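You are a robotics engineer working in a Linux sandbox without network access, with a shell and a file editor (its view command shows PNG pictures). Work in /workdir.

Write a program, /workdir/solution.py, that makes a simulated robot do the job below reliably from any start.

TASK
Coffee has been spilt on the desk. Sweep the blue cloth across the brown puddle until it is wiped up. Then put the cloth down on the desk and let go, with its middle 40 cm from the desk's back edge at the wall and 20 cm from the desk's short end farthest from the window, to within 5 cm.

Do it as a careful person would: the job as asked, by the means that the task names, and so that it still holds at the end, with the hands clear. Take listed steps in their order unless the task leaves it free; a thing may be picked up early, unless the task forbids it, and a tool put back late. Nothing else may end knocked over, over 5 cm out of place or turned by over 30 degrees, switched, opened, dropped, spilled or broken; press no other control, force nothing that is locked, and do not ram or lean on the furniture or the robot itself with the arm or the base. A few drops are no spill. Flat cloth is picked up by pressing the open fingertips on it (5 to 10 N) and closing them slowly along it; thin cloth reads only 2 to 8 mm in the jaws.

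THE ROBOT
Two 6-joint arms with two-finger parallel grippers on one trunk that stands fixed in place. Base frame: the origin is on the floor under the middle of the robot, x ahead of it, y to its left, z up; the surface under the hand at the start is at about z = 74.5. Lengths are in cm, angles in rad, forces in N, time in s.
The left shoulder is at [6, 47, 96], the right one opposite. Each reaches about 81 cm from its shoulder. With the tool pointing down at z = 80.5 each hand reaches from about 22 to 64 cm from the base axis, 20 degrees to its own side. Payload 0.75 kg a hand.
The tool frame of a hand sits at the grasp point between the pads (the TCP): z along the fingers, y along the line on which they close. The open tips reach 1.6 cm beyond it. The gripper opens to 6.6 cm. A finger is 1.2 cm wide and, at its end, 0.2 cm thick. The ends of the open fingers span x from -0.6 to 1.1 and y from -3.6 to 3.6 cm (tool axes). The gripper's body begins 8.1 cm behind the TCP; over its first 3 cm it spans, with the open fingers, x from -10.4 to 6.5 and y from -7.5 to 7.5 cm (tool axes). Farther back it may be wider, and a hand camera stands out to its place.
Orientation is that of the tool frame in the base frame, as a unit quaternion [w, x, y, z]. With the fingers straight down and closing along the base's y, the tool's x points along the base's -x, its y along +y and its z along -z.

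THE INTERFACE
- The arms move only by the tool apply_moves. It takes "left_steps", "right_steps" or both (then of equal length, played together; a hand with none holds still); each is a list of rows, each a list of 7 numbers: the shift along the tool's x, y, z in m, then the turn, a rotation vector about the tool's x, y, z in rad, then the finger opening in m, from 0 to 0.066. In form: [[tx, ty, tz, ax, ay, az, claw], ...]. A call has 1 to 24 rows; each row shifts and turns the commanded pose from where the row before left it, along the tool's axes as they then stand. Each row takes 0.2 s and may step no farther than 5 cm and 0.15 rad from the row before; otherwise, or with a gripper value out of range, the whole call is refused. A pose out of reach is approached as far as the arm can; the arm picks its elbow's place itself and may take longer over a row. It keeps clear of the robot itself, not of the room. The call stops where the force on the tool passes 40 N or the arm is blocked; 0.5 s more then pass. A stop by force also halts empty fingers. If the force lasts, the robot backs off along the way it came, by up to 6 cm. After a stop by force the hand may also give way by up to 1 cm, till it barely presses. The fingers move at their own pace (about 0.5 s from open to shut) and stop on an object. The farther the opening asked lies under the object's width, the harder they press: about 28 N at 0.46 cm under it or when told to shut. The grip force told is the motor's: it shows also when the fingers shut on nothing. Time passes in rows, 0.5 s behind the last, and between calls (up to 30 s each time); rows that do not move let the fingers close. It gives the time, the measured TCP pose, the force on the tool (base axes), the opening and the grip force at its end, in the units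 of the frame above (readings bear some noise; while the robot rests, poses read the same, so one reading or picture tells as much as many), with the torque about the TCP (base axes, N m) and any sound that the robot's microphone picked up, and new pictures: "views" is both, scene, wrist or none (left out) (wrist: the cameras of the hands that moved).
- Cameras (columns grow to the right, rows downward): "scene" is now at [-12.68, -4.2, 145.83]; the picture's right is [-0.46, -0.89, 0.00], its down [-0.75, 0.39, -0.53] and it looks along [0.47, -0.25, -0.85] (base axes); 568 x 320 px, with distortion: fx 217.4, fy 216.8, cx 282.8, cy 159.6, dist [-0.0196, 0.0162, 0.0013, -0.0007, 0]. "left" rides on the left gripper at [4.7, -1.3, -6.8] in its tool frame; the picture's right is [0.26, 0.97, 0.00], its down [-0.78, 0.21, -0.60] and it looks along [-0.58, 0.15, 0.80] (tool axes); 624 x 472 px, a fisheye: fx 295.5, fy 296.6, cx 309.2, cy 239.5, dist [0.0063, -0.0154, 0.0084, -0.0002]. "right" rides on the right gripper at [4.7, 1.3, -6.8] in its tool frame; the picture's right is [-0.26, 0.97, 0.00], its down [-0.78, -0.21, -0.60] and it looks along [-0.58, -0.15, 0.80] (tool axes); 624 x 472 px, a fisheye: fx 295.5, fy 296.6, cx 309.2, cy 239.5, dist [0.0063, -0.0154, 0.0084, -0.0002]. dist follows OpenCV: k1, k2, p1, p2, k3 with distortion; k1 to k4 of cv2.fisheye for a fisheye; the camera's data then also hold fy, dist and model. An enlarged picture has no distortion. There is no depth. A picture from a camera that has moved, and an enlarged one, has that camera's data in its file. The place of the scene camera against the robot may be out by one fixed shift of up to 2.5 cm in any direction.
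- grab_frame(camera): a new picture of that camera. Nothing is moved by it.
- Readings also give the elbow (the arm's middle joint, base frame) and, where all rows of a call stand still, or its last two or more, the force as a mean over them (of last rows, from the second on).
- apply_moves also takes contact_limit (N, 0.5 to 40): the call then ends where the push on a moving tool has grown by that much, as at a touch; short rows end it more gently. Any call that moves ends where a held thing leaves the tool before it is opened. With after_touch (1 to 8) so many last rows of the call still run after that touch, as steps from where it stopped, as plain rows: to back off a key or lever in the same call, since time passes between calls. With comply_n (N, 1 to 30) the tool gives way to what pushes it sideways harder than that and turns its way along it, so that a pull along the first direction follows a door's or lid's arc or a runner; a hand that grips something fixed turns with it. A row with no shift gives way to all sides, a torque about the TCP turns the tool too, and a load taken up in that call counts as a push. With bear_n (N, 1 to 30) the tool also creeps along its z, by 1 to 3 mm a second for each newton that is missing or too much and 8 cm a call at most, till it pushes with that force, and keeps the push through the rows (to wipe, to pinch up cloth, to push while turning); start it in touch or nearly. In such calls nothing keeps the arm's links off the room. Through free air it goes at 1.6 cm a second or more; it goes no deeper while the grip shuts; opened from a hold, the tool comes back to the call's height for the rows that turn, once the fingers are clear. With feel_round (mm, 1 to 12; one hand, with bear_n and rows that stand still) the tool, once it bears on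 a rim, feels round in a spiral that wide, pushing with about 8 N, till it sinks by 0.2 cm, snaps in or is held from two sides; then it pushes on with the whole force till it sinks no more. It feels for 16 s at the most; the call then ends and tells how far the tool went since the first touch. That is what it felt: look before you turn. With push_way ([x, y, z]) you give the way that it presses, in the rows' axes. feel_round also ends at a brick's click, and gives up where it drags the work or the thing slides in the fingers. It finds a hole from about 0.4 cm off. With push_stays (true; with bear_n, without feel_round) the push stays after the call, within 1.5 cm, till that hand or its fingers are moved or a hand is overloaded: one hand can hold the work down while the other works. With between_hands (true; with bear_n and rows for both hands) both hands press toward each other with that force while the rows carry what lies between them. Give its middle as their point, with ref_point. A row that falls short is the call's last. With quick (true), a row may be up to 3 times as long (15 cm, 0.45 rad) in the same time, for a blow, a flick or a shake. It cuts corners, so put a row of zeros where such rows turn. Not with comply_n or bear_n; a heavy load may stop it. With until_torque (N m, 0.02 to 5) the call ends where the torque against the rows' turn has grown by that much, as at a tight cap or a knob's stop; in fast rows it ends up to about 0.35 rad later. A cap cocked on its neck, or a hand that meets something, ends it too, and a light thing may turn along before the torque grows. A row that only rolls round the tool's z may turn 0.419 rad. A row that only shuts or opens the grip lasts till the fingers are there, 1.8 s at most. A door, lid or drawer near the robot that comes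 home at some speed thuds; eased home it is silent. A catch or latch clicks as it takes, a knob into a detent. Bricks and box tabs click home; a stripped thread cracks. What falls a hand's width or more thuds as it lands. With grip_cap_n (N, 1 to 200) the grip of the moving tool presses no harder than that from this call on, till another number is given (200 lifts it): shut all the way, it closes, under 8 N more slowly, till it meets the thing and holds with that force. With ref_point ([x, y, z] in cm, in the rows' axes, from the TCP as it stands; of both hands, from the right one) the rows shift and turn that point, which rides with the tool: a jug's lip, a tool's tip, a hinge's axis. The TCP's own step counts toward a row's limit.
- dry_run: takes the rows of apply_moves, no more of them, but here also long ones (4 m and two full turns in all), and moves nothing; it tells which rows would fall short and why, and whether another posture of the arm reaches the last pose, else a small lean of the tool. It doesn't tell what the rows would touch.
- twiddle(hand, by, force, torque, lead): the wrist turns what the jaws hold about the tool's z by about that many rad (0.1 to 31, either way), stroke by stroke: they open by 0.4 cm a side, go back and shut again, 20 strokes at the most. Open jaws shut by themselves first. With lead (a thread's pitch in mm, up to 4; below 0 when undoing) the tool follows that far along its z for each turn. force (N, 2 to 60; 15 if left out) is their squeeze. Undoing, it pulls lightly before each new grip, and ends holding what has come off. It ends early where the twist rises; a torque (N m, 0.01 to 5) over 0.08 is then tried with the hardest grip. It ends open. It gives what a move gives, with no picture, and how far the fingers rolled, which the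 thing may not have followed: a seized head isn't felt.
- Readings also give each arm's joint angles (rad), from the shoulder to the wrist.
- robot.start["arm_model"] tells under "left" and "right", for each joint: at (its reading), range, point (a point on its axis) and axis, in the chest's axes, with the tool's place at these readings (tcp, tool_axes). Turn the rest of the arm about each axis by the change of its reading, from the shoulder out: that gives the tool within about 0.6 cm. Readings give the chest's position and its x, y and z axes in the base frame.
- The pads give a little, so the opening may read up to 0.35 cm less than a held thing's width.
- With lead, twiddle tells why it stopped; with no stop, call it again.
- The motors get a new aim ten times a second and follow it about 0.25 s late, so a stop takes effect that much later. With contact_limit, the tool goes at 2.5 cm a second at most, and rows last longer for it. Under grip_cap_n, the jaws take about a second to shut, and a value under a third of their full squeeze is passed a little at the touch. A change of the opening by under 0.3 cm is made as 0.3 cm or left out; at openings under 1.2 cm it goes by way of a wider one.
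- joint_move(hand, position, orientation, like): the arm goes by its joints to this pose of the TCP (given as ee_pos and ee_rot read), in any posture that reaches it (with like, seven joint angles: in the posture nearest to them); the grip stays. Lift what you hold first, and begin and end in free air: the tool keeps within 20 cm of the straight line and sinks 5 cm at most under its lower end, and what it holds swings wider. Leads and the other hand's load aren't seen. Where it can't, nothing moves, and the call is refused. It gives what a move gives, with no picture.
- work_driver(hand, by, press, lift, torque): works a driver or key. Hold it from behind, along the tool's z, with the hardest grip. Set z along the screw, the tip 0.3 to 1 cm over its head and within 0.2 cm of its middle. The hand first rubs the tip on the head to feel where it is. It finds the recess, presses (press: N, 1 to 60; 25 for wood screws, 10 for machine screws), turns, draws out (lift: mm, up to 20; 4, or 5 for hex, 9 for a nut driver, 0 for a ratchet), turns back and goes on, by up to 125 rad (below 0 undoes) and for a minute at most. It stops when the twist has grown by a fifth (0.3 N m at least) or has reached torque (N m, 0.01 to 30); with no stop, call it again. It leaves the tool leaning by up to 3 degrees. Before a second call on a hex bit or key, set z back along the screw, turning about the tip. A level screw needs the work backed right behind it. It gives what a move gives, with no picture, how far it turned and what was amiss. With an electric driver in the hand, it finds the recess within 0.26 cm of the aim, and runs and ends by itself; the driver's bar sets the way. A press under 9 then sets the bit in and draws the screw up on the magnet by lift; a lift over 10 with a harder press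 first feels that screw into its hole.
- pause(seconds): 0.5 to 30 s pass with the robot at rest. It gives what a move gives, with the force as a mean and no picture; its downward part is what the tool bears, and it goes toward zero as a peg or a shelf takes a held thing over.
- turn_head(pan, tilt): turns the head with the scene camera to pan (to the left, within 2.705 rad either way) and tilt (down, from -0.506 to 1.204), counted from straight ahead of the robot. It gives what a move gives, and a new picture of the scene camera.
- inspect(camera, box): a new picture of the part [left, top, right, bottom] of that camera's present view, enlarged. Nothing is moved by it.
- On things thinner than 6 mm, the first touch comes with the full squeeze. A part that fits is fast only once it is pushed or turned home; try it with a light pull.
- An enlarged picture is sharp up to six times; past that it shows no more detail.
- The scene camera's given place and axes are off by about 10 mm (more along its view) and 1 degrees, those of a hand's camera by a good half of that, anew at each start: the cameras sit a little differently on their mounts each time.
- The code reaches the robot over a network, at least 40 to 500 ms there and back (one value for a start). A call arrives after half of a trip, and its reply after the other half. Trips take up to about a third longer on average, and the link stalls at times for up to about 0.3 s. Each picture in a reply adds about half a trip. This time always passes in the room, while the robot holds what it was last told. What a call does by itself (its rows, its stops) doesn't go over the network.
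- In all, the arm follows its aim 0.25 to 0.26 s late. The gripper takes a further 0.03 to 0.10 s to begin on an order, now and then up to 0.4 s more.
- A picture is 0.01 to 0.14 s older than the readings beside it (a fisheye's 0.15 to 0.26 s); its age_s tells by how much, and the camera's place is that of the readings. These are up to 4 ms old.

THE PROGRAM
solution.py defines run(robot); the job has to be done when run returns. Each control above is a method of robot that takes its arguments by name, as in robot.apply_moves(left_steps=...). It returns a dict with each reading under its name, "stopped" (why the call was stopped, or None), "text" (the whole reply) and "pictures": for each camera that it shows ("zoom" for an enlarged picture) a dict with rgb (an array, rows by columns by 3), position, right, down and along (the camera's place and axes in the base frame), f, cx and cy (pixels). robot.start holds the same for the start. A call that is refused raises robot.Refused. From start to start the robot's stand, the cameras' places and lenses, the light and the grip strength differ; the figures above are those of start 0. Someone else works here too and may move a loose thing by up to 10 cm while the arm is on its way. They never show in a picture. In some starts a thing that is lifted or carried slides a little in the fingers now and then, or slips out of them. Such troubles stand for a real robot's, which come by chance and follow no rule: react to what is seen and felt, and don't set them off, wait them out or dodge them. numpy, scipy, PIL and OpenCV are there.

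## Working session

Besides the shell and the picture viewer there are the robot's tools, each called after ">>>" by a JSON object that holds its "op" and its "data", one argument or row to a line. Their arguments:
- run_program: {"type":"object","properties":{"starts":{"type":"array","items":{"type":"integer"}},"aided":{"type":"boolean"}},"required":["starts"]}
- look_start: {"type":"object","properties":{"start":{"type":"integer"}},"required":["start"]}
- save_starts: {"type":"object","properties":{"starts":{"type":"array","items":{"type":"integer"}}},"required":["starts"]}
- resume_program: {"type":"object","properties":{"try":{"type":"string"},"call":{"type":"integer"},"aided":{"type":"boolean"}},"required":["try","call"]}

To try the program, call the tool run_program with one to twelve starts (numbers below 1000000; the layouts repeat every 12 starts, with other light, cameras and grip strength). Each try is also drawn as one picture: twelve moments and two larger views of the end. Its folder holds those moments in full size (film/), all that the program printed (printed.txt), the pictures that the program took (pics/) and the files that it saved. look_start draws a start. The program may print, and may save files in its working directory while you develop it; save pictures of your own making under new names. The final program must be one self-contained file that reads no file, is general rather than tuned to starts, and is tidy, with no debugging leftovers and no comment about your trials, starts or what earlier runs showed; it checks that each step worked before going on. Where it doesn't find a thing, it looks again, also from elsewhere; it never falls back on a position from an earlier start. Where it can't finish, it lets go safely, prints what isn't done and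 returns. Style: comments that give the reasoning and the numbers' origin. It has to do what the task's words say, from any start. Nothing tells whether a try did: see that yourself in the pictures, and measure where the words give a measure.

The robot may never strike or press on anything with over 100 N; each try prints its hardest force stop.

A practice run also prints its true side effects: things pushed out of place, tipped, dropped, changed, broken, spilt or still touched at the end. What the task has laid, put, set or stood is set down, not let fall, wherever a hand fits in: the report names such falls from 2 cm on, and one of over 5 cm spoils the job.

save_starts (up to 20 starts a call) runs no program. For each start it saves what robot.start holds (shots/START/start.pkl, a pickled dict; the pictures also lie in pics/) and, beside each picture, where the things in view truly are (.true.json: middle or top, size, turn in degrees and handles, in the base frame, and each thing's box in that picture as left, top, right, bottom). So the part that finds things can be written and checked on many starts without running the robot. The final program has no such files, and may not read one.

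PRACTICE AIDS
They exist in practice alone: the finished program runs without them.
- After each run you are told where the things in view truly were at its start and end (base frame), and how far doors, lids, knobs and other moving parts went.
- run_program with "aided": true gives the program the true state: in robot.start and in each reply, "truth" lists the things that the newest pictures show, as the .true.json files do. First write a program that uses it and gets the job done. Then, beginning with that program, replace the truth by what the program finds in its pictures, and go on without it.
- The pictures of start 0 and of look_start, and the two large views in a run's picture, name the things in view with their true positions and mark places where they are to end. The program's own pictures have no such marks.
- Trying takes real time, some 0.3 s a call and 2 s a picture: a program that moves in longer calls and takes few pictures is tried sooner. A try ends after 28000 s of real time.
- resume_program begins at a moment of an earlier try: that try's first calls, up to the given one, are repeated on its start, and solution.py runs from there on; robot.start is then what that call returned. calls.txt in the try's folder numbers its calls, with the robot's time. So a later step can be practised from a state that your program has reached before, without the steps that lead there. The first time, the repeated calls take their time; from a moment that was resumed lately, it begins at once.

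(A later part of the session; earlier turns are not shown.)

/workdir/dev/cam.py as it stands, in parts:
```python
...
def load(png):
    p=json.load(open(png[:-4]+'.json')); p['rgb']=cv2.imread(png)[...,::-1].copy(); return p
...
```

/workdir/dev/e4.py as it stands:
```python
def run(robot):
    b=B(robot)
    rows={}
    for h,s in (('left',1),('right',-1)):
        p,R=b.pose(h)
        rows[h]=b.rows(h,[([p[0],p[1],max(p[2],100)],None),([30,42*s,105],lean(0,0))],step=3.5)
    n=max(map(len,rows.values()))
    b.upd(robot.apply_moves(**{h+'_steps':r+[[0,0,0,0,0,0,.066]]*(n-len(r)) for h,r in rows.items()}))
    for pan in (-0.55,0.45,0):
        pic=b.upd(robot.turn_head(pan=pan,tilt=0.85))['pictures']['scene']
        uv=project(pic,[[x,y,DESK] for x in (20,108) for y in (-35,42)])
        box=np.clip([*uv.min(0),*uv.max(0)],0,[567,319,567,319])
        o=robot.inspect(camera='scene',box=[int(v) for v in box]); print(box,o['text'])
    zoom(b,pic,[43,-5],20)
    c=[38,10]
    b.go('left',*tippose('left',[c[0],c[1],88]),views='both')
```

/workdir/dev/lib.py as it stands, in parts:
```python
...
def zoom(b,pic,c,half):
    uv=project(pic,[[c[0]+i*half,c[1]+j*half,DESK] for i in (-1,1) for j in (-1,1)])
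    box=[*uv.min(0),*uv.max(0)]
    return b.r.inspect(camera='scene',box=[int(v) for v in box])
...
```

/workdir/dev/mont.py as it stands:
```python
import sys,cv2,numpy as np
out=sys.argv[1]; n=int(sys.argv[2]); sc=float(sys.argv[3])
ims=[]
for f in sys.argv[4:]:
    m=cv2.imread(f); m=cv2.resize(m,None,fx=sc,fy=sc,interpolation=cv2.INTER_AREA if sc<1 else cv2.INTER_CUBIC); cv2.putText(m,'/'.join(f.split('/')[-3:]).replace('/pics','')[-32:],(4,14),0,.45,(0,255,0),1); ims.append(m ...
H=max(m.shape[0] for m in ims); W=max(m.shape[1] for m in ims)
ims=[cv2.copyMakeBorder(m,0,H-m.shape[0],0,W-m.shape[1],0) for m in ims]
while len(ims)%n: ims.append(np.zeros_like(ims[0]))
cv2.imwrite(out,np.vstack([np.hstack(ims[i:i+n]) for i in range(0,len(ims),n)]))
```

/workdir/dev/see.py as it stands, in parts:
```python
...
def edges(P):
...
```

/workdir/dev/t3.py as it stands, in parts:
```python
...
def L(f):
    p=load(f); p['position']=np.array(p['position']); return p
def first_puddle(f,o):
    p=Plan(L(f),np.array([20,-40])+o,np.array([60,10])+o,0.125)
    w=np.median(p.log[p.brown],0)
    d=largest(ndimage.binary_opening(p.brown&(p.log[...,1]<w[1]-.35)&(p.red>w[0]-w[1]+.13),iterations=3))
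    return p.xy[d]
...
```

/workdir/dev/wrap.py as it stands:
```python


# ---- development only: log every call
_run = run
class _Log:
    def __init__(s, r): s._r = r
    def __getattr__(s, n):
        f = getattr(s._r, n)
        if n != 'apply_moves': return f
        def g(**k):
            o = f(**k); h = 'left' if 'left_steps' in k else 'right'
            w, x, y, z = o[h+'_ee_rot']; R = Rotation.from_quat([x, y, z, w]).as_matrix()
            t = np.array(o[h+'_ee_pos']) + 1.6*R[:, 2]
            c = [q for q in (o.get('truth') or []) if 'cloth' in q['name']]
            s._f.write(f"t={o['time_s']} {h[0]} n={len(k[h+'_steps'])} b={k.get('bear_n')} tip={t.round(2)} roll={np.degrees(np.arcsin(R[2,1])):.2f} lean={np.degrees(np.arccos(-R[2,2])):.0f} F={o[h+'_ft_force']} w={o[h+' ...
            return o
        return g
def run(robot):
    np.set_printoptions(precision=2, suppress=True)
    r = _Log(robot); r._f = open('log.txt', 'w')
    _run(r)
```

View /workdir/dev/m.png

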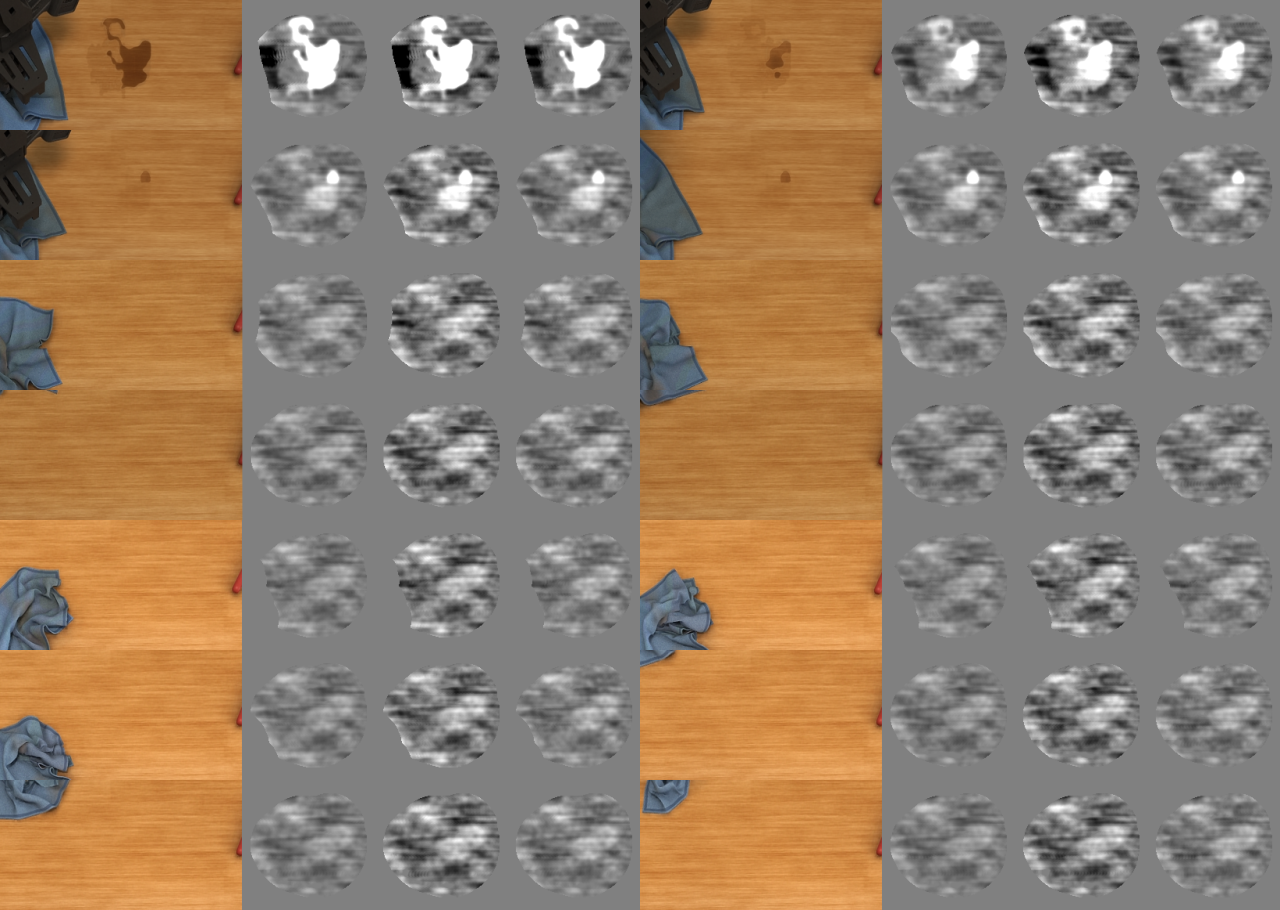

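```bash
cd /workdir; cat > solution.py <<'E'
def run(robot):
    for pan in (2.4, 1.2, -0.6, -1.2, -1.8, -2.6):
        robot.turn_head(pan=pan, tilt=0.15)
E
```

```text
(no output)
```

>>> {"op": "run_program", "data": {
  "starts": [2],
  "aided": true
}}

```text
start 2: the program ran to its end; ended at 11 s after 6 calls; force stops 0; side effects: none; picture: runs/008_start2/film.png
truly, at the start (base frame, cm): cleaning cloth middle [40.3, 9.8, 74.6], its own corners [[28.4, 17.9, 74.6], [31.9, -1.5, 74.6], [51.5, 2.0, 74.6], [48.0, 21.4, 74.6]], 100% lying open; desk end top [60.0, -8.5, 74.5], turned -90.0 degrees; pliers middle [49.7, -31.7, 75.3], turned -28.0 degrees; paint brush middle [27.0, -36.0, 75.3], turned -82.0 degrees; lid middle [37.5, -44.0, 85.3], turned -80.0 degrees; alcohol bottle middle [37.5, -44.0, 80.1], turned -80.0 degrees
truly, at the end (base frame, cm): cleaning cloth middle [40.3, 9.8, 74.6], its own corners [[28.4, 17.9, 74.6], [31.9, -1.5, 74.6], [51.5, 2.0, 74.6], [48.0, 21.4, 74.6]], 100% lying open; desk end top [60.0, -8.5, 74.5], turned -90.0 degrees; pliers middle [49.7, -31.7, 75.3], turned -28.0 degrees; paint brush middle [27.0, -36.0, 75.3], turned -82.0 degrees; lid middle [37.5, -44.0, 85.3], turned -80.0 degrees; alcohol bottle middle [37.5, -44.0, 80.1], turned -80.0 degrees
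```

```bash
cd /workdir/dev; python3 mont.py m.png 3 0.7 $(ls ../runs/008_start2/pics/00[1-6]_scene.png)
```

```text
(no output)
```

View /workdir/dev/m.png

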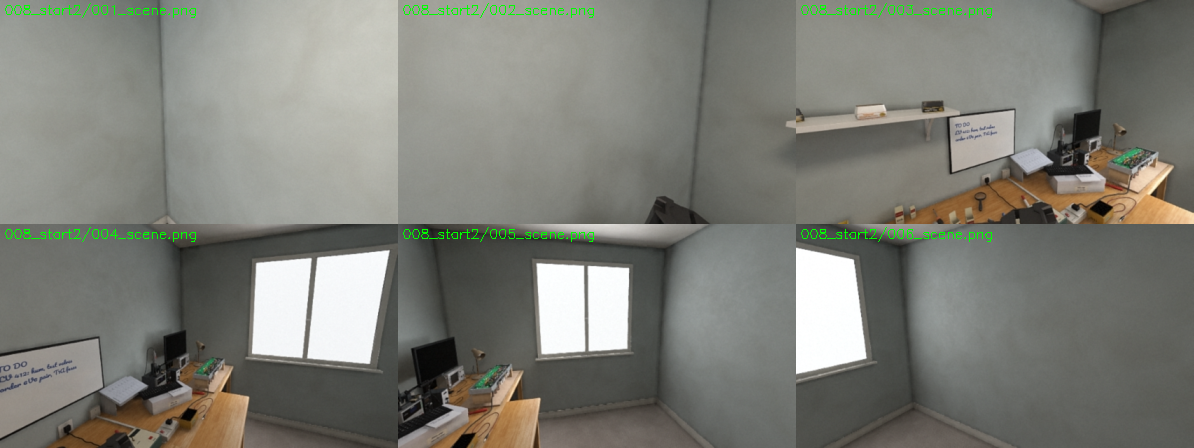

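```bash
cd /workdir/dev; cp main.py main_v1.py; cat > main.py <<'E'
"""Wipe up the coffee with the blue cloth, then lay the cloth at its place on the desk.

The work goes in rounds. Each begins with both hands parked and a look at the desk through the
head camera, and ends with the cloth let go on the desk:
  - while coffee is seen, a hand pinches up the cloth and sweeps it to and fro across the coffee;
  - once none is seen, a hand takes the cloth to the place measured from the desk's edges.
So the next look checks every step, and a slip or a cloth that somebody moved costs one round.
Each round picks the hand that reaches its work best, so the cloth may change hands on the desk.

Lengths are in cm, in the base frame. A hand's place is that of the middle of its fingertips.
"""
import cv2
import numpy as np
from scipy import ndimage
from scipy.optimize import least_squares
from scipy.spatial import cKDTree
from scipy.spatial.transform import Rotation

# The task.
DESK_Z = 74.5
FROM_BACK, FROM_END, TOLERANCE = 40.0, 20.0, 5.0
WELL_PLACED = TOLERANCE / 2     # the other half is left to the error of the measurement
MAX_ROUNDS = 12                 # two do the job; the rest are for setbacks

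# The robot, from its description and its arm model.
TIP = 1.6                       # the fingertips lie this far beyond the TCP
HAND_LENGTH = 21.6              # from the wrist joint to the fingertips
TIP_HALF_SPAN = 3.5             # from the middle to either open fingertip
OPEN = 0.066                    # m
MAX_ROWS = 24
# Upper arm and forearm span 60.6 cm. Close to that, the joints' friction reads as a force that
# nears the 40 N stop, so the wrist stays within 57 cm and the hand leans outward for the rest.
WRIST_REACH = 57.0
# The gripper's body (6.5 cm to the side, 9.7 cm above the tips) would meet the desk at 56 degrees.
MAX_LEAN = np.radians(40)
REACH = WRIST_REACH + HAND_LENGTH * np.sin(MAX_LEAN)
TRAVEL_Z = DESK_Z + 20          # above the bottles and cartons on the desk, which are 13 cm high
UP = np.array([0.0, 0.0, 1.0])

# The cloth and the coffee.
PINCH_FORCE = 8.0               # N, within the 5 to 10 N that flat cloth asks for
WIPE_FORCE = 3.0                # N, enough to keep the fingertips down; it is the cloth that soaks
HELD_WIDTH = 0.07               # empty jaws read 0, jaws with cloth in them 0.2 to 0.8 cm
CLOTH_RADIUS = 11.0             # of a 20 cm square, gathered by the fold that the fingers hold
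TRAIL = 1.2                     # the middle of a carried cloth hangs back about this far
SMEAR = 5.0                     # strokes run this far past the coffee, so it may get that far too
SHADOW = 3.0                    # width of the shadow beside a low thing on the desk

# What the head camera maps: the desk in front of the robot, from its front edge to the wall.
MAP_LOW, MAP_HIGH = np.array([15.0, -45.0]), np.array([112.0, 48.0])
HEAD_POSES = [(0.0, 0.85), (-0.3, 0.9), (0.3, 0.8)]     # pan, tilt: ahead, then from either side


class Unfinished(Exception):
    """The job can't go on."""


class Setback(Exception):
    """A step went wrong in a way that another round can mend."""


class Slipped(Setback):
    """The cloth is not in the jaws."""


def unit(v):
    return v / max(np.linalg.norm(v), 1e-9)


def at_height(xy, z):
    return np.array([xy[0], xy[1], z], float)


# ------------------------------------------------------------------------------------ seeing

def axes_of(pic):
    return np.stack([pic["right"], pic["down"], pic["along"]], 1).astype(float)


def project(pic, points):
    """Pixels of points, and whether the picture holds them. The head camera's distortion is
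    under a pixel or two and its enlarged pictures have none, so a pinhole will do."""
    x, y, z = np.moveaxis((np.asarray(points, float) - pic["position"]) @ axes_of(pic), -1, 0)
    depth = np.maximum(z, 1.0)
    pixel = np.stack([pic["cx"] + pic["f"] * x / depth,
                      pic["cy"] + pic.get("fy", pic["f"]) * y / depth], -1)
    last = np.array(pic["rgb"].shape[1::-1]) - 1
    return pixel, (z > 1.0) & np.all((pixel >= 0) & (pixel <= last), -1)


def remount(pic, tip_over):
    """The picture with its camera tipped by two angles about its own two level axes."""
    axes = axes_of(pic)
    turn = tip_over[0] * axes[:, 0] + tip_over[1] * np.cross(UP, axes[:, 0])
    axes = Rotation.from_rotvec(turn).as_matrix() @ axes
    return dict(pic, right=axes[:, 0], down=axes[:, 1], along=axes[:, 2])


def largest(mask):
    labels, count = ndimage.label(mask)
    return labels == 1 + np.argmax(np.bincount(labels.ravel())[1:]) if count else mask


def solid(mask):
    """The mask without the specks and thin fringes that grain and blur make."""
    return ndimage.binary_opening(mask, iterations=2)


class Plan:
    """A picture redrawn as a level plane seen from straight above, with +x up and +y left.

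    Colours are told by log ratios of the channels, which shadow and exposure hardly change.
    The thresholds lie between these values of the materials:
                    warm = ln(R/B)    red = ln(R/G)
      wood           0.7 to 1.1        0.3 to 0.4
      coffee         about 1.5         about 0.7
      cloth          about -0.5        about -0.3   (both go toward 0 where it is wet or stained)
      wall, robot    0 to 0.3          0 to 0.1
    """

    def __init__(self, pic, low=MAP_LOW, high=MAP_HIGH, cell=0.25, z=DESK_Z):
        self.cell = cell
        self.xy = np.stack(np.meshgrid(np.arange(high[0], low[0], -cell),
                                       np.arange(high[1], low[1], -cell), indexing="ij"), -1)
        pixel, self.seen = project(pic, np.dstack([self.xy, np.full(self.xy.shape[:2], z)]))
        rgb = cv2.remap(np.ascontiguousarray(pic["rgb"]), pixel.astype(np.float32), None,
                        cv2.INTER_LINEAR, borderMode=cv2.BORDER_REPLICATE)
        self.log = np.log(cv2.GaussianBlur(rgb.astype(np.float32), (0, 0), 0.8) + 4)
        self.warm = self.log[..., 0] - self.log[..., 2]
        self.red = self.log[..., 0] - self.log[..., 1]
        # Yellow things have warm/red over 5 and red things about 1; wood and coffee lie between.
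        self.brown = (self.seen & (self.warm > 0.5)
                      & (self.warm < 4.2 * self.red) & (self.warm > 1.6 * self.red))
        self.blue = self.seen & (self.warm < -0.2)

    def area(self, mask):
        return mask.sum() * self.cell ** 2

    def cells(self, length):
        return max(1, round(length / self.cell))

    def depth(self, mask):
        """How far each cell lies inside the mask."""
        return ndimage.distance_transform_edt(mask) * self.cell

    def grow(self, mask, by):
        return self.depth(~mask) <= by if mask.any() else mask

    def distance_to(self, points):
        return cKDTree(points).query(self.xy)[0]

    def sample(self, values, xy):
        """Values of this plan's cells at other places; 0 outside the plan."""
        index = (self.xy[0, 0] - np.asarray(xy, float)) / self.cell
        flat = ndimage.map_coordinates(values.astype(np.float32), index.reshape(-1, 2).T, order=1)
        return flat.reshape(index.shape[:-1])


def mount_error(one, other):
    """How the head camera is tipped on its mount, from two pictures at different pans, or None.

    A degree of pitch stretches the 40 cm to the back edge by nearly 2 cm. The error turns with
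    the head, so only with the right angles do the two plans of the desk differ by a mere shift.
    """
    plans = [Plan(pic) for pic in (one, other)]
    greys = [plan.log.mean(-1) for plan in plans]
    a, b = (np.clip(128 + 400 * (g - cv2.GaussianBlur(g, (0, 0), 8)), 0, 255).astype(np.uint8)
            for g in greys)
    usable = ~plans[0].grow(~(plans[0].seen & plans[1].seen), 4) & plans[0].grow(plans[0].brown, 1)
    first = cv2.goodFeaturesToTrack(a, 400, 0.003, 10, mask=usable.astype(np.uint8), blockSize=9)
    if first is None:
        return None
    # A spot of the grain counts only if it is followed there and back to within half a cell.
    second, found, _ = cv2.calcOpticalFlowPyrLK(a, b, first, None, winSize=(25, 25))
    back, found_back, _ = cv2.calcOpticalFlowPyrLK(b, a, second, None, winSize=(25, 25))
    good = ((found & found_back)[:, 0] > 0) & (np.linalg.norm(back - first, axis=-1)[:, 0] < 0.5)
    if good.sum() < 60:
        return None

    def on_desk(pic, cells, tip_over):
        xy = plans[0].xy[0, 0] - plans[0].cell * cells[good, 0, ::-1]
        rays = (np.c_[xy, np.full(len(xy), DESK_Z)] - pic["position"]) @ axes_of(pic)
        rays = rays @ axes_of(remount(pic, tip_over)).T
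        return pic["position"][:2] + rays[:, :2] * (DESK_Z - pic["position"][2]) / rays[:, 2:]

    def misfit(v):
        # Things that stand up from the desk shift along y with the pan, so y counts for less.
        gap = on_desk(one, first, v[:2]) - on_desk(other, second, v[:2]) - v[2:]
        return (gap / [0.08, 0.15]).ravel()

    rough = least_squares(misfit, np.zeros(4), loss="soft_l1", x_scale=[0.01, 0.01, 1, 1]).x
    tip_over = least_squares(misfit, rough, loss="cauchy", x_scale=[0.01, 0.01, 1, 1]).x[:2]
    # The mount is said to be off by about a degree; four times that can only be a bad fit.
    return tip_over if np.abs(tip_over).max() < np.radians(4) else None


def find_edge(plan, wood, axis):
    """The straight edge that bounds the wood toward +x (axis 0) or +y (axis 1), as (normal,
    offset), or None. Things in front hide parts of it, so the line with most support wins;
    it needs 25 cm, more than any of those things is wide."""
    xy, seen = plan.xy, plan.seen
    if axis == 1:
        xy, seen, wood = xy.swapaxes(0, 1), seen.T, wood.T
    lines = np.flatnonzero(wood.any(0))
    outermost = wood.argmax(0)[lines]
    inside_view = (outermost > 4) & seen[np.maximum(outermost - 4, 0), lines]
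    points = xy[outermost, lines][inside_view]
    if len(points) < plan.cells(25):
        return None
    along, across = points[:, 1 - axis], points[:, axis]
    best = np.zeros(len(points), bool)
    for slope in np.linspace(-0.4, 0.4, 81):
        offsets = across - slope * along
        agree = np.abs(offsets[:, None] - offsets) < 0.4    # about a pixel at that distance
        if agree.sum(1).max() > best.sum():
            best = agree[agree.sum(1).argmax()]
    if best.sum() < plan.cells(25):
        return None
    slope, offset = np.polyfit(along[best], across[best], 1)
    normal = np.array([1, -slope] if axis == 0 else [-slope, 1]) / np.hypot(1, slope)
    return normal, offset / np.hypot(1, slope)


class Survey:
    """The desk as one picture shows it: the goal, the cloth, the puddle and the free room.
    `missing` names the first of these things that the picture doesn't show, or is None."""

    def __init__(self, pic, with_puddle=False):
        plan = self.plan = Plan(pic)
        self.wood = largest(solid(plan.brown))

        # The robot faces the wall with the window to its right: the short end is the left one.
        self.missing = "the desk's edges"
        back, end = find_edge(plan, self.wood, 0), find_edge(plan, self.wood, 1)
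        if back is None or end is None or abs(back[0] @ end[0]) > np.sin(np.radians(5)):
            return
        self.goal = np.linalg.solve([back[0], end[0]], [back[1] - FROM_BACK, end[1] - FROM_END])
        desk = (plan.xy @ back[0] < back[1]) & (plan.xy @ end[0] < end[1])

        self.missing = "the cloth"
        self.cloth = self.find_cloth(desk)
        if plan.area(self.cloth) < 40:      # a tenth of its full size: less than even a ball of it
            return
        self.middle = plan.xy[self.cloth].mean(0)
        free = ndimage.binary_closing(self.wood | plan.grow(self.cloth, 1), iterations=2)
        self.room = plan.depth(free & desk)     # to the nearest other thing, or to the edge

        self.puddle = self.find_puddle() if with_puddle else None
        self.missing = "the puddle" if with_puddle and self.puddle is None else None

    def find_cloth(self, desk):
        """The largest blue thing, with its wet parts: these are grey, but not black as the robot."""
        plan = self.plan
        blue = solid(plan.blue)
        blue &= largest(plan.grow(blue, 2))
        bright = plan.log[..., 1] > np.median(plan.log[self.wood][:, 1]) - 0.85
        grey = desk & plan.seen & bright & (plan.warm < 0.35) & (plan.red < 0.1)
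        grey = solid(grey & plan.grow(blue, CLOTH_RADIUS))
        cloth = ndimage.binary_propagation(blue, mask=blue | grey)
        return ndimage.binary_fill_holes(ndimage.binary_closing(cloth, iterations=3))

    def find_puddle(self):
        """Places of the largest dark brown patch that lies amid bare wood, or None. Coffee has
        half of the wood's green and 0.3 more red; each threshold is set about half way."""
        plan = self.plan
        wood_log = np.median(plan.log[self.wood], 0)
        dark = (plan.brown & (plan.log[..., 1] < wood_log[1] - 0.35)
                & (plan.red > wood_log[0] - wood_log[1] + 0.13))
        labels, count = ndimage.label(solid(dark))
        patches = sorted((labels == i + 1 for i in range(count)), key=np.sum, reverse=True)
        for patch in patches:
            rim = plan.grow(patch, 2) & ~plan.grow(patch, 1)
            if plan.area(patch) > 4 and (self.wood | plan.grow(self.cloth, 1))[rim].mean() > 0.9:
                return plan.xy[patch]
        return None

    def room_at(self, xy):
        return self.plan.sample(self.room, xy)

    def cloth_moved(self, later):
        """Whether a later plan, in which a hand may hide much, shows the cloth elsewhere.
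        A shift of 2 cm does no harm to the grip, and the bearing fingers cause some of it."""
        plan = self.plan
        bared = later.brown & ~plan.grow(~self.cloth, 2)
        covered = later.blue & self.wood & ~plan.grow(self.cloth, 2)
        return plan.area(solid(bared | covered)) > 15


def find_traces(close, puddle):
    """Places where coffee is left, or None, from a close plan of where the puddle lay.

    The grain runs along the desk, so a median along y gives the clean wood's shade. The grain
    itself is at most 9 % darker than that in the green, and a drop of coffee about 30 %.
    Shadows on the wood look much like coffee, so the surroundings of things are left out.
    """
    bare = close.seen & ~close.grow(solid(~close.brown), SHADOW)
    if (close.sample(bare, puddle) > 0.5).mean() < 0.85:
        return puddle       # what can't be seen doesn't count as wiped
    zone = bare & (close.distance_to(puddle) < SMEAR)
    green = ndimage.gaussian_filter(close.log[..., 1], 0.25 / close.cell)
    reach = close.cells(10)
    padded = np.pad(np.where(bare, green, np.nan), ((0, 0), (reach, reach)), constant_values=np.nan)
    beside = np.lib.stride_tricks.sliding_window_view(padded, 2 * reach + 1, 1)[..., ::4]
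    stained = np.zeros_like(zone)
    stained[zone] = green[zone] < np.nanmedian(beside[zone], -1) - 0.12
    stained = solid(stained)
    return close.xy[stained] if close.area(stained) > 0.3 else None


class Eye:
    """The head camera, with its mount's errors taken out."""

    def __init__(self, robot):
        self.robot = robot
        self.tip_over = np.zeros(2)
        self.shift = np.zeros(3)
        self.head = self.wide = None

    def corrected(self, pic):
        pic = remount(pic, self.tip_over)
        return dict(pic, position=np.asarray(pic["position"], float) + self.shift)

    def turn(self, head):
        if head != self.head:
            self.wide = self.robot.turn_head(pan=head[0], tilt=head[1])["pictures"]["scene"]
            self.head = head

    def picture(self, low=MAP_LOW, high=MAP_HIGH, z=DESK_Z):
        """A new, enlarged picture of a level rectangle."""
        corners = [[x, y, z] for x in (low[0], high[0]) for y in (low[1], high[1])]
        pixel, _ = project(self.corrected(self.wide), corners)
        pixel = np.clip(pixel, 0, np.array(self.wide["rgb"].shape[1::-1]) - 1)
        box = [int(v) for v in (*np.floor(pixel.min(0)), *np.ceil(pixel.max(0)))]
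        return self.corrected(self.robot.inspect(camera="scene", box=box)["pictures"]["zoom"])

    def close_plan(self, low, high, z=DESK_Z):
        return Plan(self.picture(low, high, z), low, high, 0.125, z)

    def calibrate(self):
        """Find the mount's tilt from pans as far apart as still keep the mapped desk in view."""
        for pans in ((-0.55, 0.45), (-0.4, 0.3)):
            pictures = []
            for pan in pans:
                self.turn((pan, HEAD_POSES[0][1]))
                pictures.append(self.picture())
            tip_over = mount_error(*pictures)
            if tip_over is not None:
                self.tip_over = tip_over
                return
        print("The head camera's tilt could not be checked; going by its given data.")

    def survey(self, with_puddle=False):
        """Map the desk; if something isn't found, look again with the head turned elsewhere."""
        for head in 2 * HEAD_POSES:
            self.turn(head)
            survey = Survey(self.picture(), with_puddle)
            if survey.missing is None:
                return survey
        raise Unfinished(f"{survey.missing} can't be seen")

    def sight(self, tip):
        """Shift the camera so that it sees shut, upright fingertips where the arm reads them.
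        Returns whether they were made out: they are less than half as bright as all around."""
        plan = self.close_plan(tip[:2] - 10, tip[:2] + 10, tip[2])
        brightness = plan.log.max(-1)
        fingers = largest(ndimage.binary_opening(brightness < np.percentile(brightness, 80) - 0.7))
        if not fingers.any():
            return False
        # Upright fingers point, in the plan, at the spot under the camera.
        points = plan.xy[fingers]
        toward = points @ unit(np.subtract(self.wide["position"], tip)[:2])
        offset = tip[:2] - points[toward > toward.max() - 0.3].mean(0)
        if np.linalg.norm(offset) > 7:      # more than the camera's stated errors add up to
            return False
        self.shift[:2] += offset
        return True


# ------------------------------------------------------------------------------------ moving

def orientation(heading, lean):
    """Tool axes for fingers that close across the heading and lean along it from straight down."""
    out = np.array([np.cos(heading), np.sin(heading), 0.0])
    y, z = np.cross(UP, out), np.sin(lean) * out - np.cos(lean) * UP
    return np.stack([np.cross(y, z), y, z], 1)


UPRIGHT = orientation(0, 0)


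class Arm:
    def __init__(self, robot, side):
        self.robot, self.side = robot, side
        start = self.reading = robot.start
        self.shoulder = np.add(start["arm_model"][side]["point"][1], start["chest position"])[:2]
        self.grip = OPEN if self.width > 3 else 0.0
        self.parked = False

    @property
    def axes(self):
        w, x, y, z = self.reading[self.side + "_ee_rot"]
        return Rotation.from_quat([x, y, z, w]).as_matrix()

    @property
    def tip(self):
        return np.asarray(self.reading[self.side + "_ee_pos"], float) + TIP * self.axes[:, 2]

    @property
    def width(self):
        return self.reading[self.side + "_grip_width"]

    @property
    def roll(self):
        """How far the line between the fingertips reads out of level."""
        return np.arcsin(self.axes[2, 1])

    @property
    def down(self):
        """Whether the fingertips are on the desk, allowing for folds of cloth under them."""
        return self.tip[2] < DESK_Z + 1.8

    def distance(self, xy):
        return np.linalg.norm(np.asarray(xy)[..., :2] - self.shoulder, axis=-1)

    def nearest(self, xy, reach):
        """The place nearest to xy that lies within that reach of the shoulder."""
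        return self.shoulder + unit(xy - self.shoulder) * min(self.distance(xy), reach)

    def stance(self, xy, z):
        """The pose that puts the fingertips at a place, or nearest to it, with the least lean."""
        xy = self.nearest(xy, REACH)
        out = xy - self.shoulder
        lean = np.arcsin(max(0.0, self.distance(xy) - WRIST_REACH) / HAND_LENGTH)
        return at_height(xy, z), orientation(np.arctan2(out[1], out[0]), lean)

    def rows(self, poses, step):
        """Rows that take the fingertips in straight lines through the poses, by that step and by
        0.1 rad at most, so that no row nears the limits of 5 cm and 0.15 rad. They start from the
        measured pose, so each move also makes up for what the soft joints left of the last."""
        tip, axes, rows = self.tip, self.axes, []
        for next_tip, next_axes in poses:
            turn = Rotation.from_matrix(axes.T @ next_axes).as_rotvec()
            count = int(max(np.linalg.norm(next_tip - tip) / step, np.linalg.norm(turn) / 0.1)) + 1
            shift, small_turn = (next_tip - tip) / count, Rotation.from_rotvec(turn / count)
            for _ in range(count):
                turned = axes @ small_turn.as_matrix()
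                tcp_shift = shift - TIP * (turned[:, 2] - axes[:, 2])
                rows.append([*(axes.T @ tcp_shift / 100), *(turn / count), self.grip])
                axes = turned
            tip = next_tip
        return rows

    def still(self, count):
        return [[0, 0, 0, 0, 0, 0, self.grip]] * count

    def play(self, rows, force=None):
        """Run the rows; with a force, it bears straight down all the while."""
        self.parked = False
        for first in range(0, len(rows), MAX_ROWS):
            call = {self.side + "_steps": np.array(rows[first:first + MAX_ROWS], float).tolist()}
            if force:
                call.update(bear_n=force, push_way=(self.axes.T @ -UP).tolist())
            self.reading = self.robot.apply_moves(**call)
            stopped = self.reading["stopped"]
            if stopped and "left the tool" in stopped:
                raise Slipped(f"the cloth slipped from the {self.side} jaws")
            if stopped:
                raise Setback(f"the {self.side} arm {stopped}")

    def go(self, *poses, step=3.0, force=None):
        self.play(self.rows(poses, step), force)

    def park(self):
        """Stand high in front of the shoulder, where the arm hides nothing of the work."""
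        if self.parked:
            return
        if self.tip[2] < TRAVEL_Z - 1:
            self.go((at_height(self.tip, TRAVEL_Z), self.axes))
        spot = self.shoulder + [24, -5 * np.sign(self.shoulder[1])]
        self.go((at_height(spot, DESK_Z + 29), UPRIGHT), step=3.5)
        self.parked = True

    def press(self, force):
        """Bring the fingertips down on what lies under them. The arm rests up to 1 cm off its
        command, so plain rows stop short of the desk and the rest is done by feel."""
        if self.tip[2] > DESK_Z + 3:
            self.go((at_height(self.tip, DESK_Z + 2), self.axes), step=1.5)
        for _ in range(6):
            before = self.tip[2]
            self.play(self.still(5), force)
            if self.down and before - self.tip[2] < 0.1:
                return
        raise Setback(f"the {self.side} fingertips did not come to rest on the desk")

    def rock(self, roll):
        axis = unit(np.cross(self.axes[:, 1], UP))
        axes = Rotation.from_rotvec(axis * (roll - self.roll)).as_matrix() @ self.axes
        self.play(self.rows([(self.tip, axes)], 1.0) + self.still(3), PINCH_FORCE)

    def level(self):
        """Make both open fingertips bear. The hand truly lies up to 6 degrees from where it is
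        read, and at two degrees one tip alone drags the cloth along instead of raising a fold.
        Rocked to either side, the hand's height traces a V whose point is the true level."""
        rolls, heights = [self.roll], [self.tip[2]]
        for roll in np.radians([5, 10, -5, -10]):
            self.rock(roll)
            rolls.append(self.roll)
            heights.append(self.tip[2])
        rolls, heights = np.array(rolls), np.array(heights)

        def misfit(point):
            # The arm's other errors add a steady slope to the V, which the line takes up.
            rest = heights - TIP_HALF_SPAN * np.abs(np.sin(rolls - point))
            return np.std(rest - np.polyval(np.polyfit(rolls, rest, 1), rolls))

        level = min(np.radians(np.arange(-7.5, 7.5, 0.1)), key=misfit)
        for _ in range(3):      # friction leaves each turn a little short
            self.rock(level)
            if abs(self.roll - level) < np.radians(0.3):
                break

    def pinch(self):
        """Close the bearing fingertips slowly, 4 mm a row, so that a fold rises between them."""
        self.grip = 0.0
        try:
            self.play([[0, 0, 0, 0, 0, 0, width] for width in np.linspace(OPEN, 0, 17)[1:]],
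                      PINCH_FORCE)
        except Slipped:
            pass    # a fold that settles between the closing pads is told as lost; the width decides
        self.play(self.still(5), PINCH_FORCE)
        self.check_hold()

    def check_hold(self):
        if self.width < HELD_WIDTH:
            raise Slipped(f"the {self.side} jaws hold no cloth")

    def let_go(self):
        """Open the fingers, with the cloth down on the desk, and draw them out of its fold."""
        if self.grip < OPEN:
            if self.width >= HELD_WIDTH and not self.down:
                self.press(WIPE_FORCE)
            self.grip = OPEN
            self.play([[0, 0, 0, 0, 0, 0, width] for width in np.linspace(0.015, OPEN, 6)])
        if self.tip[2] < DESK_Z + 5:
            self.go((self.tip - 7 * self.axes[:, 2], self.axes), step=1.5)


# ------------------------------------------------------------------------------------ the job

class Job:
    def __init__(self, robot):
        self.eye = Eye(robot)
        self.arms = [Arm(robot, "left"), Arm(robot, "right")]
        self.puddle = None      # the places that the coffee covered before any wiping
        self.swept = False
        self.wiped = self.placed = False

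    def clear_hands(self):
        for arm in self.arms:
            arm.let_go()
            arm.park()

    def prepare(self):
        """Find the puddle before anything can hide it, and tie the camera to the arms by
        showing it shut fingertips a little above the cloth, where nothing stands in their way."""
        self.clear_hands()
        self.eye.calibrate()
        survey = self.eye.survey(with_puddle=True)
        arm = min(self.arms, key=lambda arm: arm.distance(survey.middle))
        spot = arm.nearest(survey.middle, WRIST_REACH - 2)
        arm.grip = 0.0
        for height in (6, 9):
            arm.go((at_height(spot, TRAVEL_Z), UPRIGHT), (at_height(spot, DESK_Z + height), UPRIGHT))
            if self.eye.sight(arm.tip):
                break
        else:
            print("The fingertips were not made out; going by the head camera's given place.")
        self.puddle = survey.puddle + self.eye.shift[:2]

    def find_coffee(self):
        """Places that still need wiping, or None."""
        if not self.swept:
            return self.puddle
        margin = np.array([SMEAR + SHADOW, SMEAR + 10])     # 10 cm along the grain to compare with
        low, high = self.puddle.min(0) - margin, self.puddle.max(0) + margin
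        return find_traces(self.eye.close_plan(low, high), self.puddle)

    def choose_grip(self, survey, way):
        """The arm that takes the cloth along the way with the least stretch, and where it grips:
        at the middle, or up to 4 cm nearer if that spares a lean and leaves 5 cm to the hem."""
        inset = survey.plan.sample(survey.plan.depth(survey.cloth), survey.middle)
        options = []
        for arm in self.arms:
            nearer = np.clip(arm.distance(survey.middle) - WRIST_REACH, 0, np.clip(inset - 5, 0, 4))
            spot = survey.middle + nearer * unit(arm.shoulder - survey.middle)
            if arm.distance(spot) <= REACH:
                options.append((arm.distance([spot, *way]).max(), arm, spot))
        if not options:
            raise Unfinished("the cloth lies out of reach")
        return min(options, key=lambda option: option[0])[1:]

    def take(self, arm, survey, spot):
        """Pinch up the cloth, making sure before the touch and after it that it still lies there."""
        arm.go(arm.stance(spot, TRAVEL_Z), arm.stance(spot, DESK_Z + 5))
        self.expect_cloth(survey)
        arm.go(arm.stance(spot, DESK_Z + 2), step=1.5)
        arm.press(PINCH_FORCE)
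        arm.level()
        self.expect_cloth(survey)
        arm.pinch()

    def expect_cloth(self, survey):
        if survey.cloth_moved(Plan(self.eye.picture())):
            raise Setback("the cloth no longer lies where it was seen")

    def resting_place(self, survey):
        """Where the cloth waits while the desk is checked: clear of the puddle's place and of
        other things, and as near as can be to both shoulders, since either hand may be next."""
        plan = survey.plan
        lack = np.maximum(CLOTH_RADIUS - survey.room,
                          CLOTH_RADIUS + SMEAR - plan.distance_to(self.puddle)).clip(0)
        stretch = np.maximum(*(arm.distance(plan.xy) for arm in self.arms))
        return plan.xy.reshape(-1, 2)[np.argmin(stretch + 10 * lack)]   # clearance comes first

    def strokes(self, survey, coffee, rest):
        """Turning points of four sweeps to and fro: over the coffee's middle, along either side
        and over the middle again. They run past it, but keep the cloth off other things."""
        middle = (coffee.min(0) + coffee.max(0)) / 2
        ahead = unit(middle - rest)
        aside = np.array([-ahead[1], ahead[0]])
        length = np.abs((coffee - middle) @ ahead).max()
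        width = max(np.abs((coffee - middle) @ aside).max() - 1, 2)
        points = []
        for lane in (0, -width, width, 0):
            for way in (ahead, -ahead):
                ends = middle + lane * aside + np.arange(length + SMEAR, 0, -0.5)[:, None] * way
                points.append(ends[np.argmax(np.minimum(survey.room_at(ends), CLOTH_RADIUS))])
        return points

    def wipe(self, survey, coffee):
        rest = self.resting_place(survey)
        way = [*self.strokes(survey, coffee, rest), rest]
        arm, spot = self.choose_grip(survey, way)
        print(f"Wiping with the {arm.side} hand.")
        self.take(arm, survey, spot)
        for point in way:
            arm.go(arm.stance(point, arm.tip[2]), step=1.2, force=WIPE_FORCE)    # 6 cm a second
            arm.check_hold()
        self.swept = True

    def place(self, survey):
        """Carry the cloth just off the desk, so that it hardly falls if it slips, and set it down."""
        arm, spot = self.choose_grip(survey, [survey.goal])
        shift = survey.goal - survey.middle
        target = spot + shift + TRAIL * unit(shift)
        print(f"Moving the cloth by {np.linalg.norm(shift):.1f} cm with the {arm.side} hand.")
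        self.take(arm, survey, spot)
        for point in (spot, target):
            arm.go(arm.stance(point, DESK_Z + 3), step=1.2)
            arm.check_hold()
        arm.press(WIPE_FORCE)

    def work(self):
        self.prepare()
        for rounds_left in range(MAX_ROUNDS, -1, -1):
            try:
                self.clear_hands()
                survey = self.eye.survey()
                coffee = self.find_coffee()
                off = np.linalg.norm(survey.goal - survey.middle)
                self.wiped, self.placed = coffee is None, off < TOLERANCE
                if self.wiped and (off < WELL_PLACED or self.placed and not rounds_left):
                    print(f"Done: no coffee is seen, and the cloth lies {off:.1f} cm from its place.")
                    return
                if rounds_left:
                    self.placed = False
                    self.place(survey) if self.wiped else self.wipe(survey, coffee)
            except Setback as setback:
                print(f"Looking again, as {setback}.")
        raise Unfinished(f"{MAX_ROUNDS} rounds did not finish the job")


def run(robot):
    job = Job(robot)
    try:
        job.work()
    except (Unfinished, Setback, robot.Refused) as trouble:
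        print(f"Giving up: {trouble}.")
        for arm in job.arms:
            try:
                arm.let_go()
                arm.park()
            except (Setback, robot.Refused) as hindrance:
                print(f"The {arm.side} hand could not be drawn clear: {hindrance}.")
        if not job.wiped:
            print("Not done: the coffee is not seen to be wiped up.")
        if not job.placed:
            print("Not done: the cloth is not seen to lie at its place.")
E
awk 'length>100{print FILENAME": "FNR": "length}' main.py
cat > t4.py <<'E'
from main import *
from cam import load,save
import glob,pickle,time
np.set_printoptions(precision=2,suppress=True)
def L(f):
    p=load(f); p['position']=np.array(p['position']); return p
class R: pass
for s in range(12):
    r=R(); r.start=pickle.load(open(f'../shots/{s}/start.pkl','rb'))
    pics=[L(f) for f in sorted(glob.glob(f'../runs/006_start{s}/pics/*zoom.png'))]
    o=np.array([[0,0],[5,10],[5,5]][s%3])
    t=mount_error(pics[0],pics[1]); p=remount(pics[2],t); S=Survey(p,True)
    p['position']=p['position']+np.r_[o+[35.8,4.8]-S.middle,0]; S=Survey(p,True)
    j=Job(r); j.puddle=S.puddle; rest=j.resting_place(S); st=j.strokes(S,S.puddle,rest); arm,spot=j.choose_grip(S,[*st,rest])
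    print(s,S.missing,'rel',S.goal-S.middle-[20.7,.2],'rest',rest,[round(float(a.distance(rest)),1) for a in j.arms],arm.side,spot,'pud',S.puddle.min(0),S.puddle.max(0))
    if s<3: print('   ',' '.join(str(x.round(1)) for x in st),S.room_at(np.array(st)))
from t3 import first_puddle,sets
for d,ns,o in sets:
    pud=first_puddle(d+f'{ns[0]:03d}_zoom.png',np.array(o))
    for n in ns:
        m=np.array([8,15]); c=Plan(L(d+f'{n:03d}_zoom.png'),pud.min(0)-m,pud.max(0)+m,0.125)
        t=find_traces(c,pud); print(d[8:18],n,None if t is None else 'hidden' if t is pud else round(len(t)/64,1),end=' | ')
E
sed -i 's/^ims=\[\]$/if __name__!="__main__": sets_=sets; sets=[]\nims=[]/; s/^while len(ims)%2.*/if not ims: sets=sets_\nelse:\n  while len(ims)%2: ims.append(ims[0]*0)/; s/^save(/  save(/' t3.py; python3 t4.py
```

```text
main.py: 252: 101
main.py: 529: 101
main.py: 573: 101
main.py: 603: 101
main.py: 652: 102
main.py: 673: 102
0 None rel [0.03 0.17] rest [32.75  6.  ] [49.0, 59.4] right [34.44  2.42] pud [ 37.5 -16.5] [43.75 -8.  ]
    [ 43.8 -19.6] [36.9 -3.5] [ 40.8 -19.2] [34.5 -4.6] [ 46.7 -19.9] [39.2 -2.5] [ 43.8 -19.6] [36.9 -3.5] [11.17 14.62 11.04 12.26 11.9  16.97 11.17 14.62]
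1 None rel [0.26 0.13] rest [33.75 13.5 ] [43.5, 66.6] right [38.84 11.31] pud [42.25 -6.5 ] [48.75  2.  ]
    [ 51.4 -10.1] [39.6  5.6] [47.3 -9.4] [37.3  3.9] [53.7 -8.4] [41.9  7.3] [ 51.4 -10.1] [39.6  5.6] [11.78 16.86 11.17 14.58 14.33 19.14 11.78 16.86]
2 None rel [0.14 0.05] rest [34.5  9. ] [47.5, 62.8] right [38.71  6.4 ] pud [ 42.25 -11.5 ] [48.75 -3.  ]
    [ 50.9 -15.2] [40.1  0.7] [ 47.  -14.3] [37.9 -0.8] [ 53.1 -13.7] [42.3  2.2] [ 50.9 -15.2] [40.1  0.7] [11.49 13.85 11.31 11.79 13.83 16.1  11.49 13.85]
3 None rel [1.33 0.18] rest [33.  6.] [49.1, 59.5] right [34.42  2.41] pud [ 37. -17.] [43.5 -8.5]
4 None rel [0.5  0.17] rest [36.75 15.5 ] [44.0, 69.7] right [38.84 11.32] pud [42.25 -6.5 ] [48.75  1.75]
5 None rel [-0.16 -0.43] rest [33.5  8.5] [47.3, 62.0] right [38.71  6.39] pud [ 42.  -11.5] [48.25 -3.  ]
6 None rel [1.63 0.87] rest [33.    5.75] [49.3, 59.2] right [34.42  2.43] pud [ 37.5 -17. ] [44.25 -8.25]
7 None rel [1.3  0.46] rest [36.25 15.  ] [44.1, 69.0] right [38.84 11.33] pud [42.5  -6.75] [48.75  1.75]
8 None rel [ 0.83 -0.16] rest [38.25 11.  ] [48.3, 66.4] right [38.69  6.4 ] pud [ 42.   -11.75] [48.5  -3.25]
9 None rel [0.64 0.3 ] rest [32.75  6.  ] [49.0, 59.4] right [34.43  2.42] pud [ 37.25 -16.5 ] [43.75 -8.25]
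10 None rel [1.04 0.26] rest [36.75 15.25] [44.2, 69.4] right [38.85 11.32] pud [42.25 -6.75] [49.    1.75]
11 None rel [0.5  0.13] rest [35.75  9.75] [47.7, 64.1] right [38.71  6.39] pud [ 42.25 -11.5 ] [48.75 -3.25]
004_start3 5 41.0 | 004_start3 13 43.1 | 004_start3 17 14.6 | 004_start3 21 2.7 | 004_start3 23 2.6 | 007_start0 16 40.5 | 007_start0 56 None | 007_start0 96 None | 007_start0 149 None | 007_start0 175 None | 007_start1 16 40.3 | 007_start1 57 None | 007_start1 98 None | 007_start1 136 None | 007_start1 192 None | 007_start1 248 None | 007_start1 416 None | 
```

```bash
cd /workdir/dev; python3 - <<'E'
s=open('main.py').read()
rep=[
('''"""The largest blue thing, with its wet parts: these are grey, but not black as the robot."""''','''"""The largest blue thing, with its wet parts, which are grey but lighter than the robot."""'''),
('''pass    # a fold that settles between the closing pads is told as lost; the width decides''','''pass    # a fold that settles between the closing pads is told as lost; go by the width'''),
('''            arm.go((at_height(spot, TRAVEL_Z), UPRIGHT), (at_height(spot, DESK_Z + height), UPRIGHT))
''','''            arm.go(*((at_height(spot, z), UPRIGHT) for z in (TRAVEL_Z, DESK_Z + height)))
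'''),
('''"""Pinch up the cloth, making sure before the touch and after it that it still lies there."""''','''"""Pinch up the cloth, making sure before and after the touch that it still lies there."""'''),
('''"""Carry the cloth just off the desk, so that it hardly falls if it slips, and set it down."""''','''"""Carry the cloth just off the desk, so that a slip is no fall, and set it down."""'''),
('''print(f"Done: no coffee is seen, and the cloth lies {off:.1f} cm from its place.")''','''print(f"Done: no coffee is seen, and the cloth is {off:.1f} cm from its place.")'''),
('''                    self.placed = False
                    self.place(survey) if self.wiped else self.wipe(survey, coffee)
''','''                    self.placed = False
                    if self.wiped:
                        self.place(survey)
                    else:
                        self.wipe(survey, coffee)
'''),
]
for a,b in rep:
    assert a in s,a
    s=s.replace(a,b)
s=s.replace('"""The largest blue thing, with its wet parts, which are grey but lighter than the robot."""','"""The largest blue thing and its wet parts, which are grey but lighter than the robot."""')
open('main.py','w').write(s)
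w=open('wrap.py').read()
if 'Survey' not in w:
    w=w.replace("    _run(r)\n","""    _s = Eye.survey
    def sv(e, *a, **k):
        S = _s(e, *a, **k); r._f.write(f"SURVEY cloth {S.middle} goal {S.goal} shift {e.shift}\\n"); return S
    Eye.survey = sv
    _run(r)
""")
    open('wrap.py','w').write(w)
E
awk 'length>100{print FILENAME": "FNR": "length}' main.py; cd ..; cat dev/main.py dev/wrap.py > solution.py; python3 -c "import solution"
```

```text
(no output)
```

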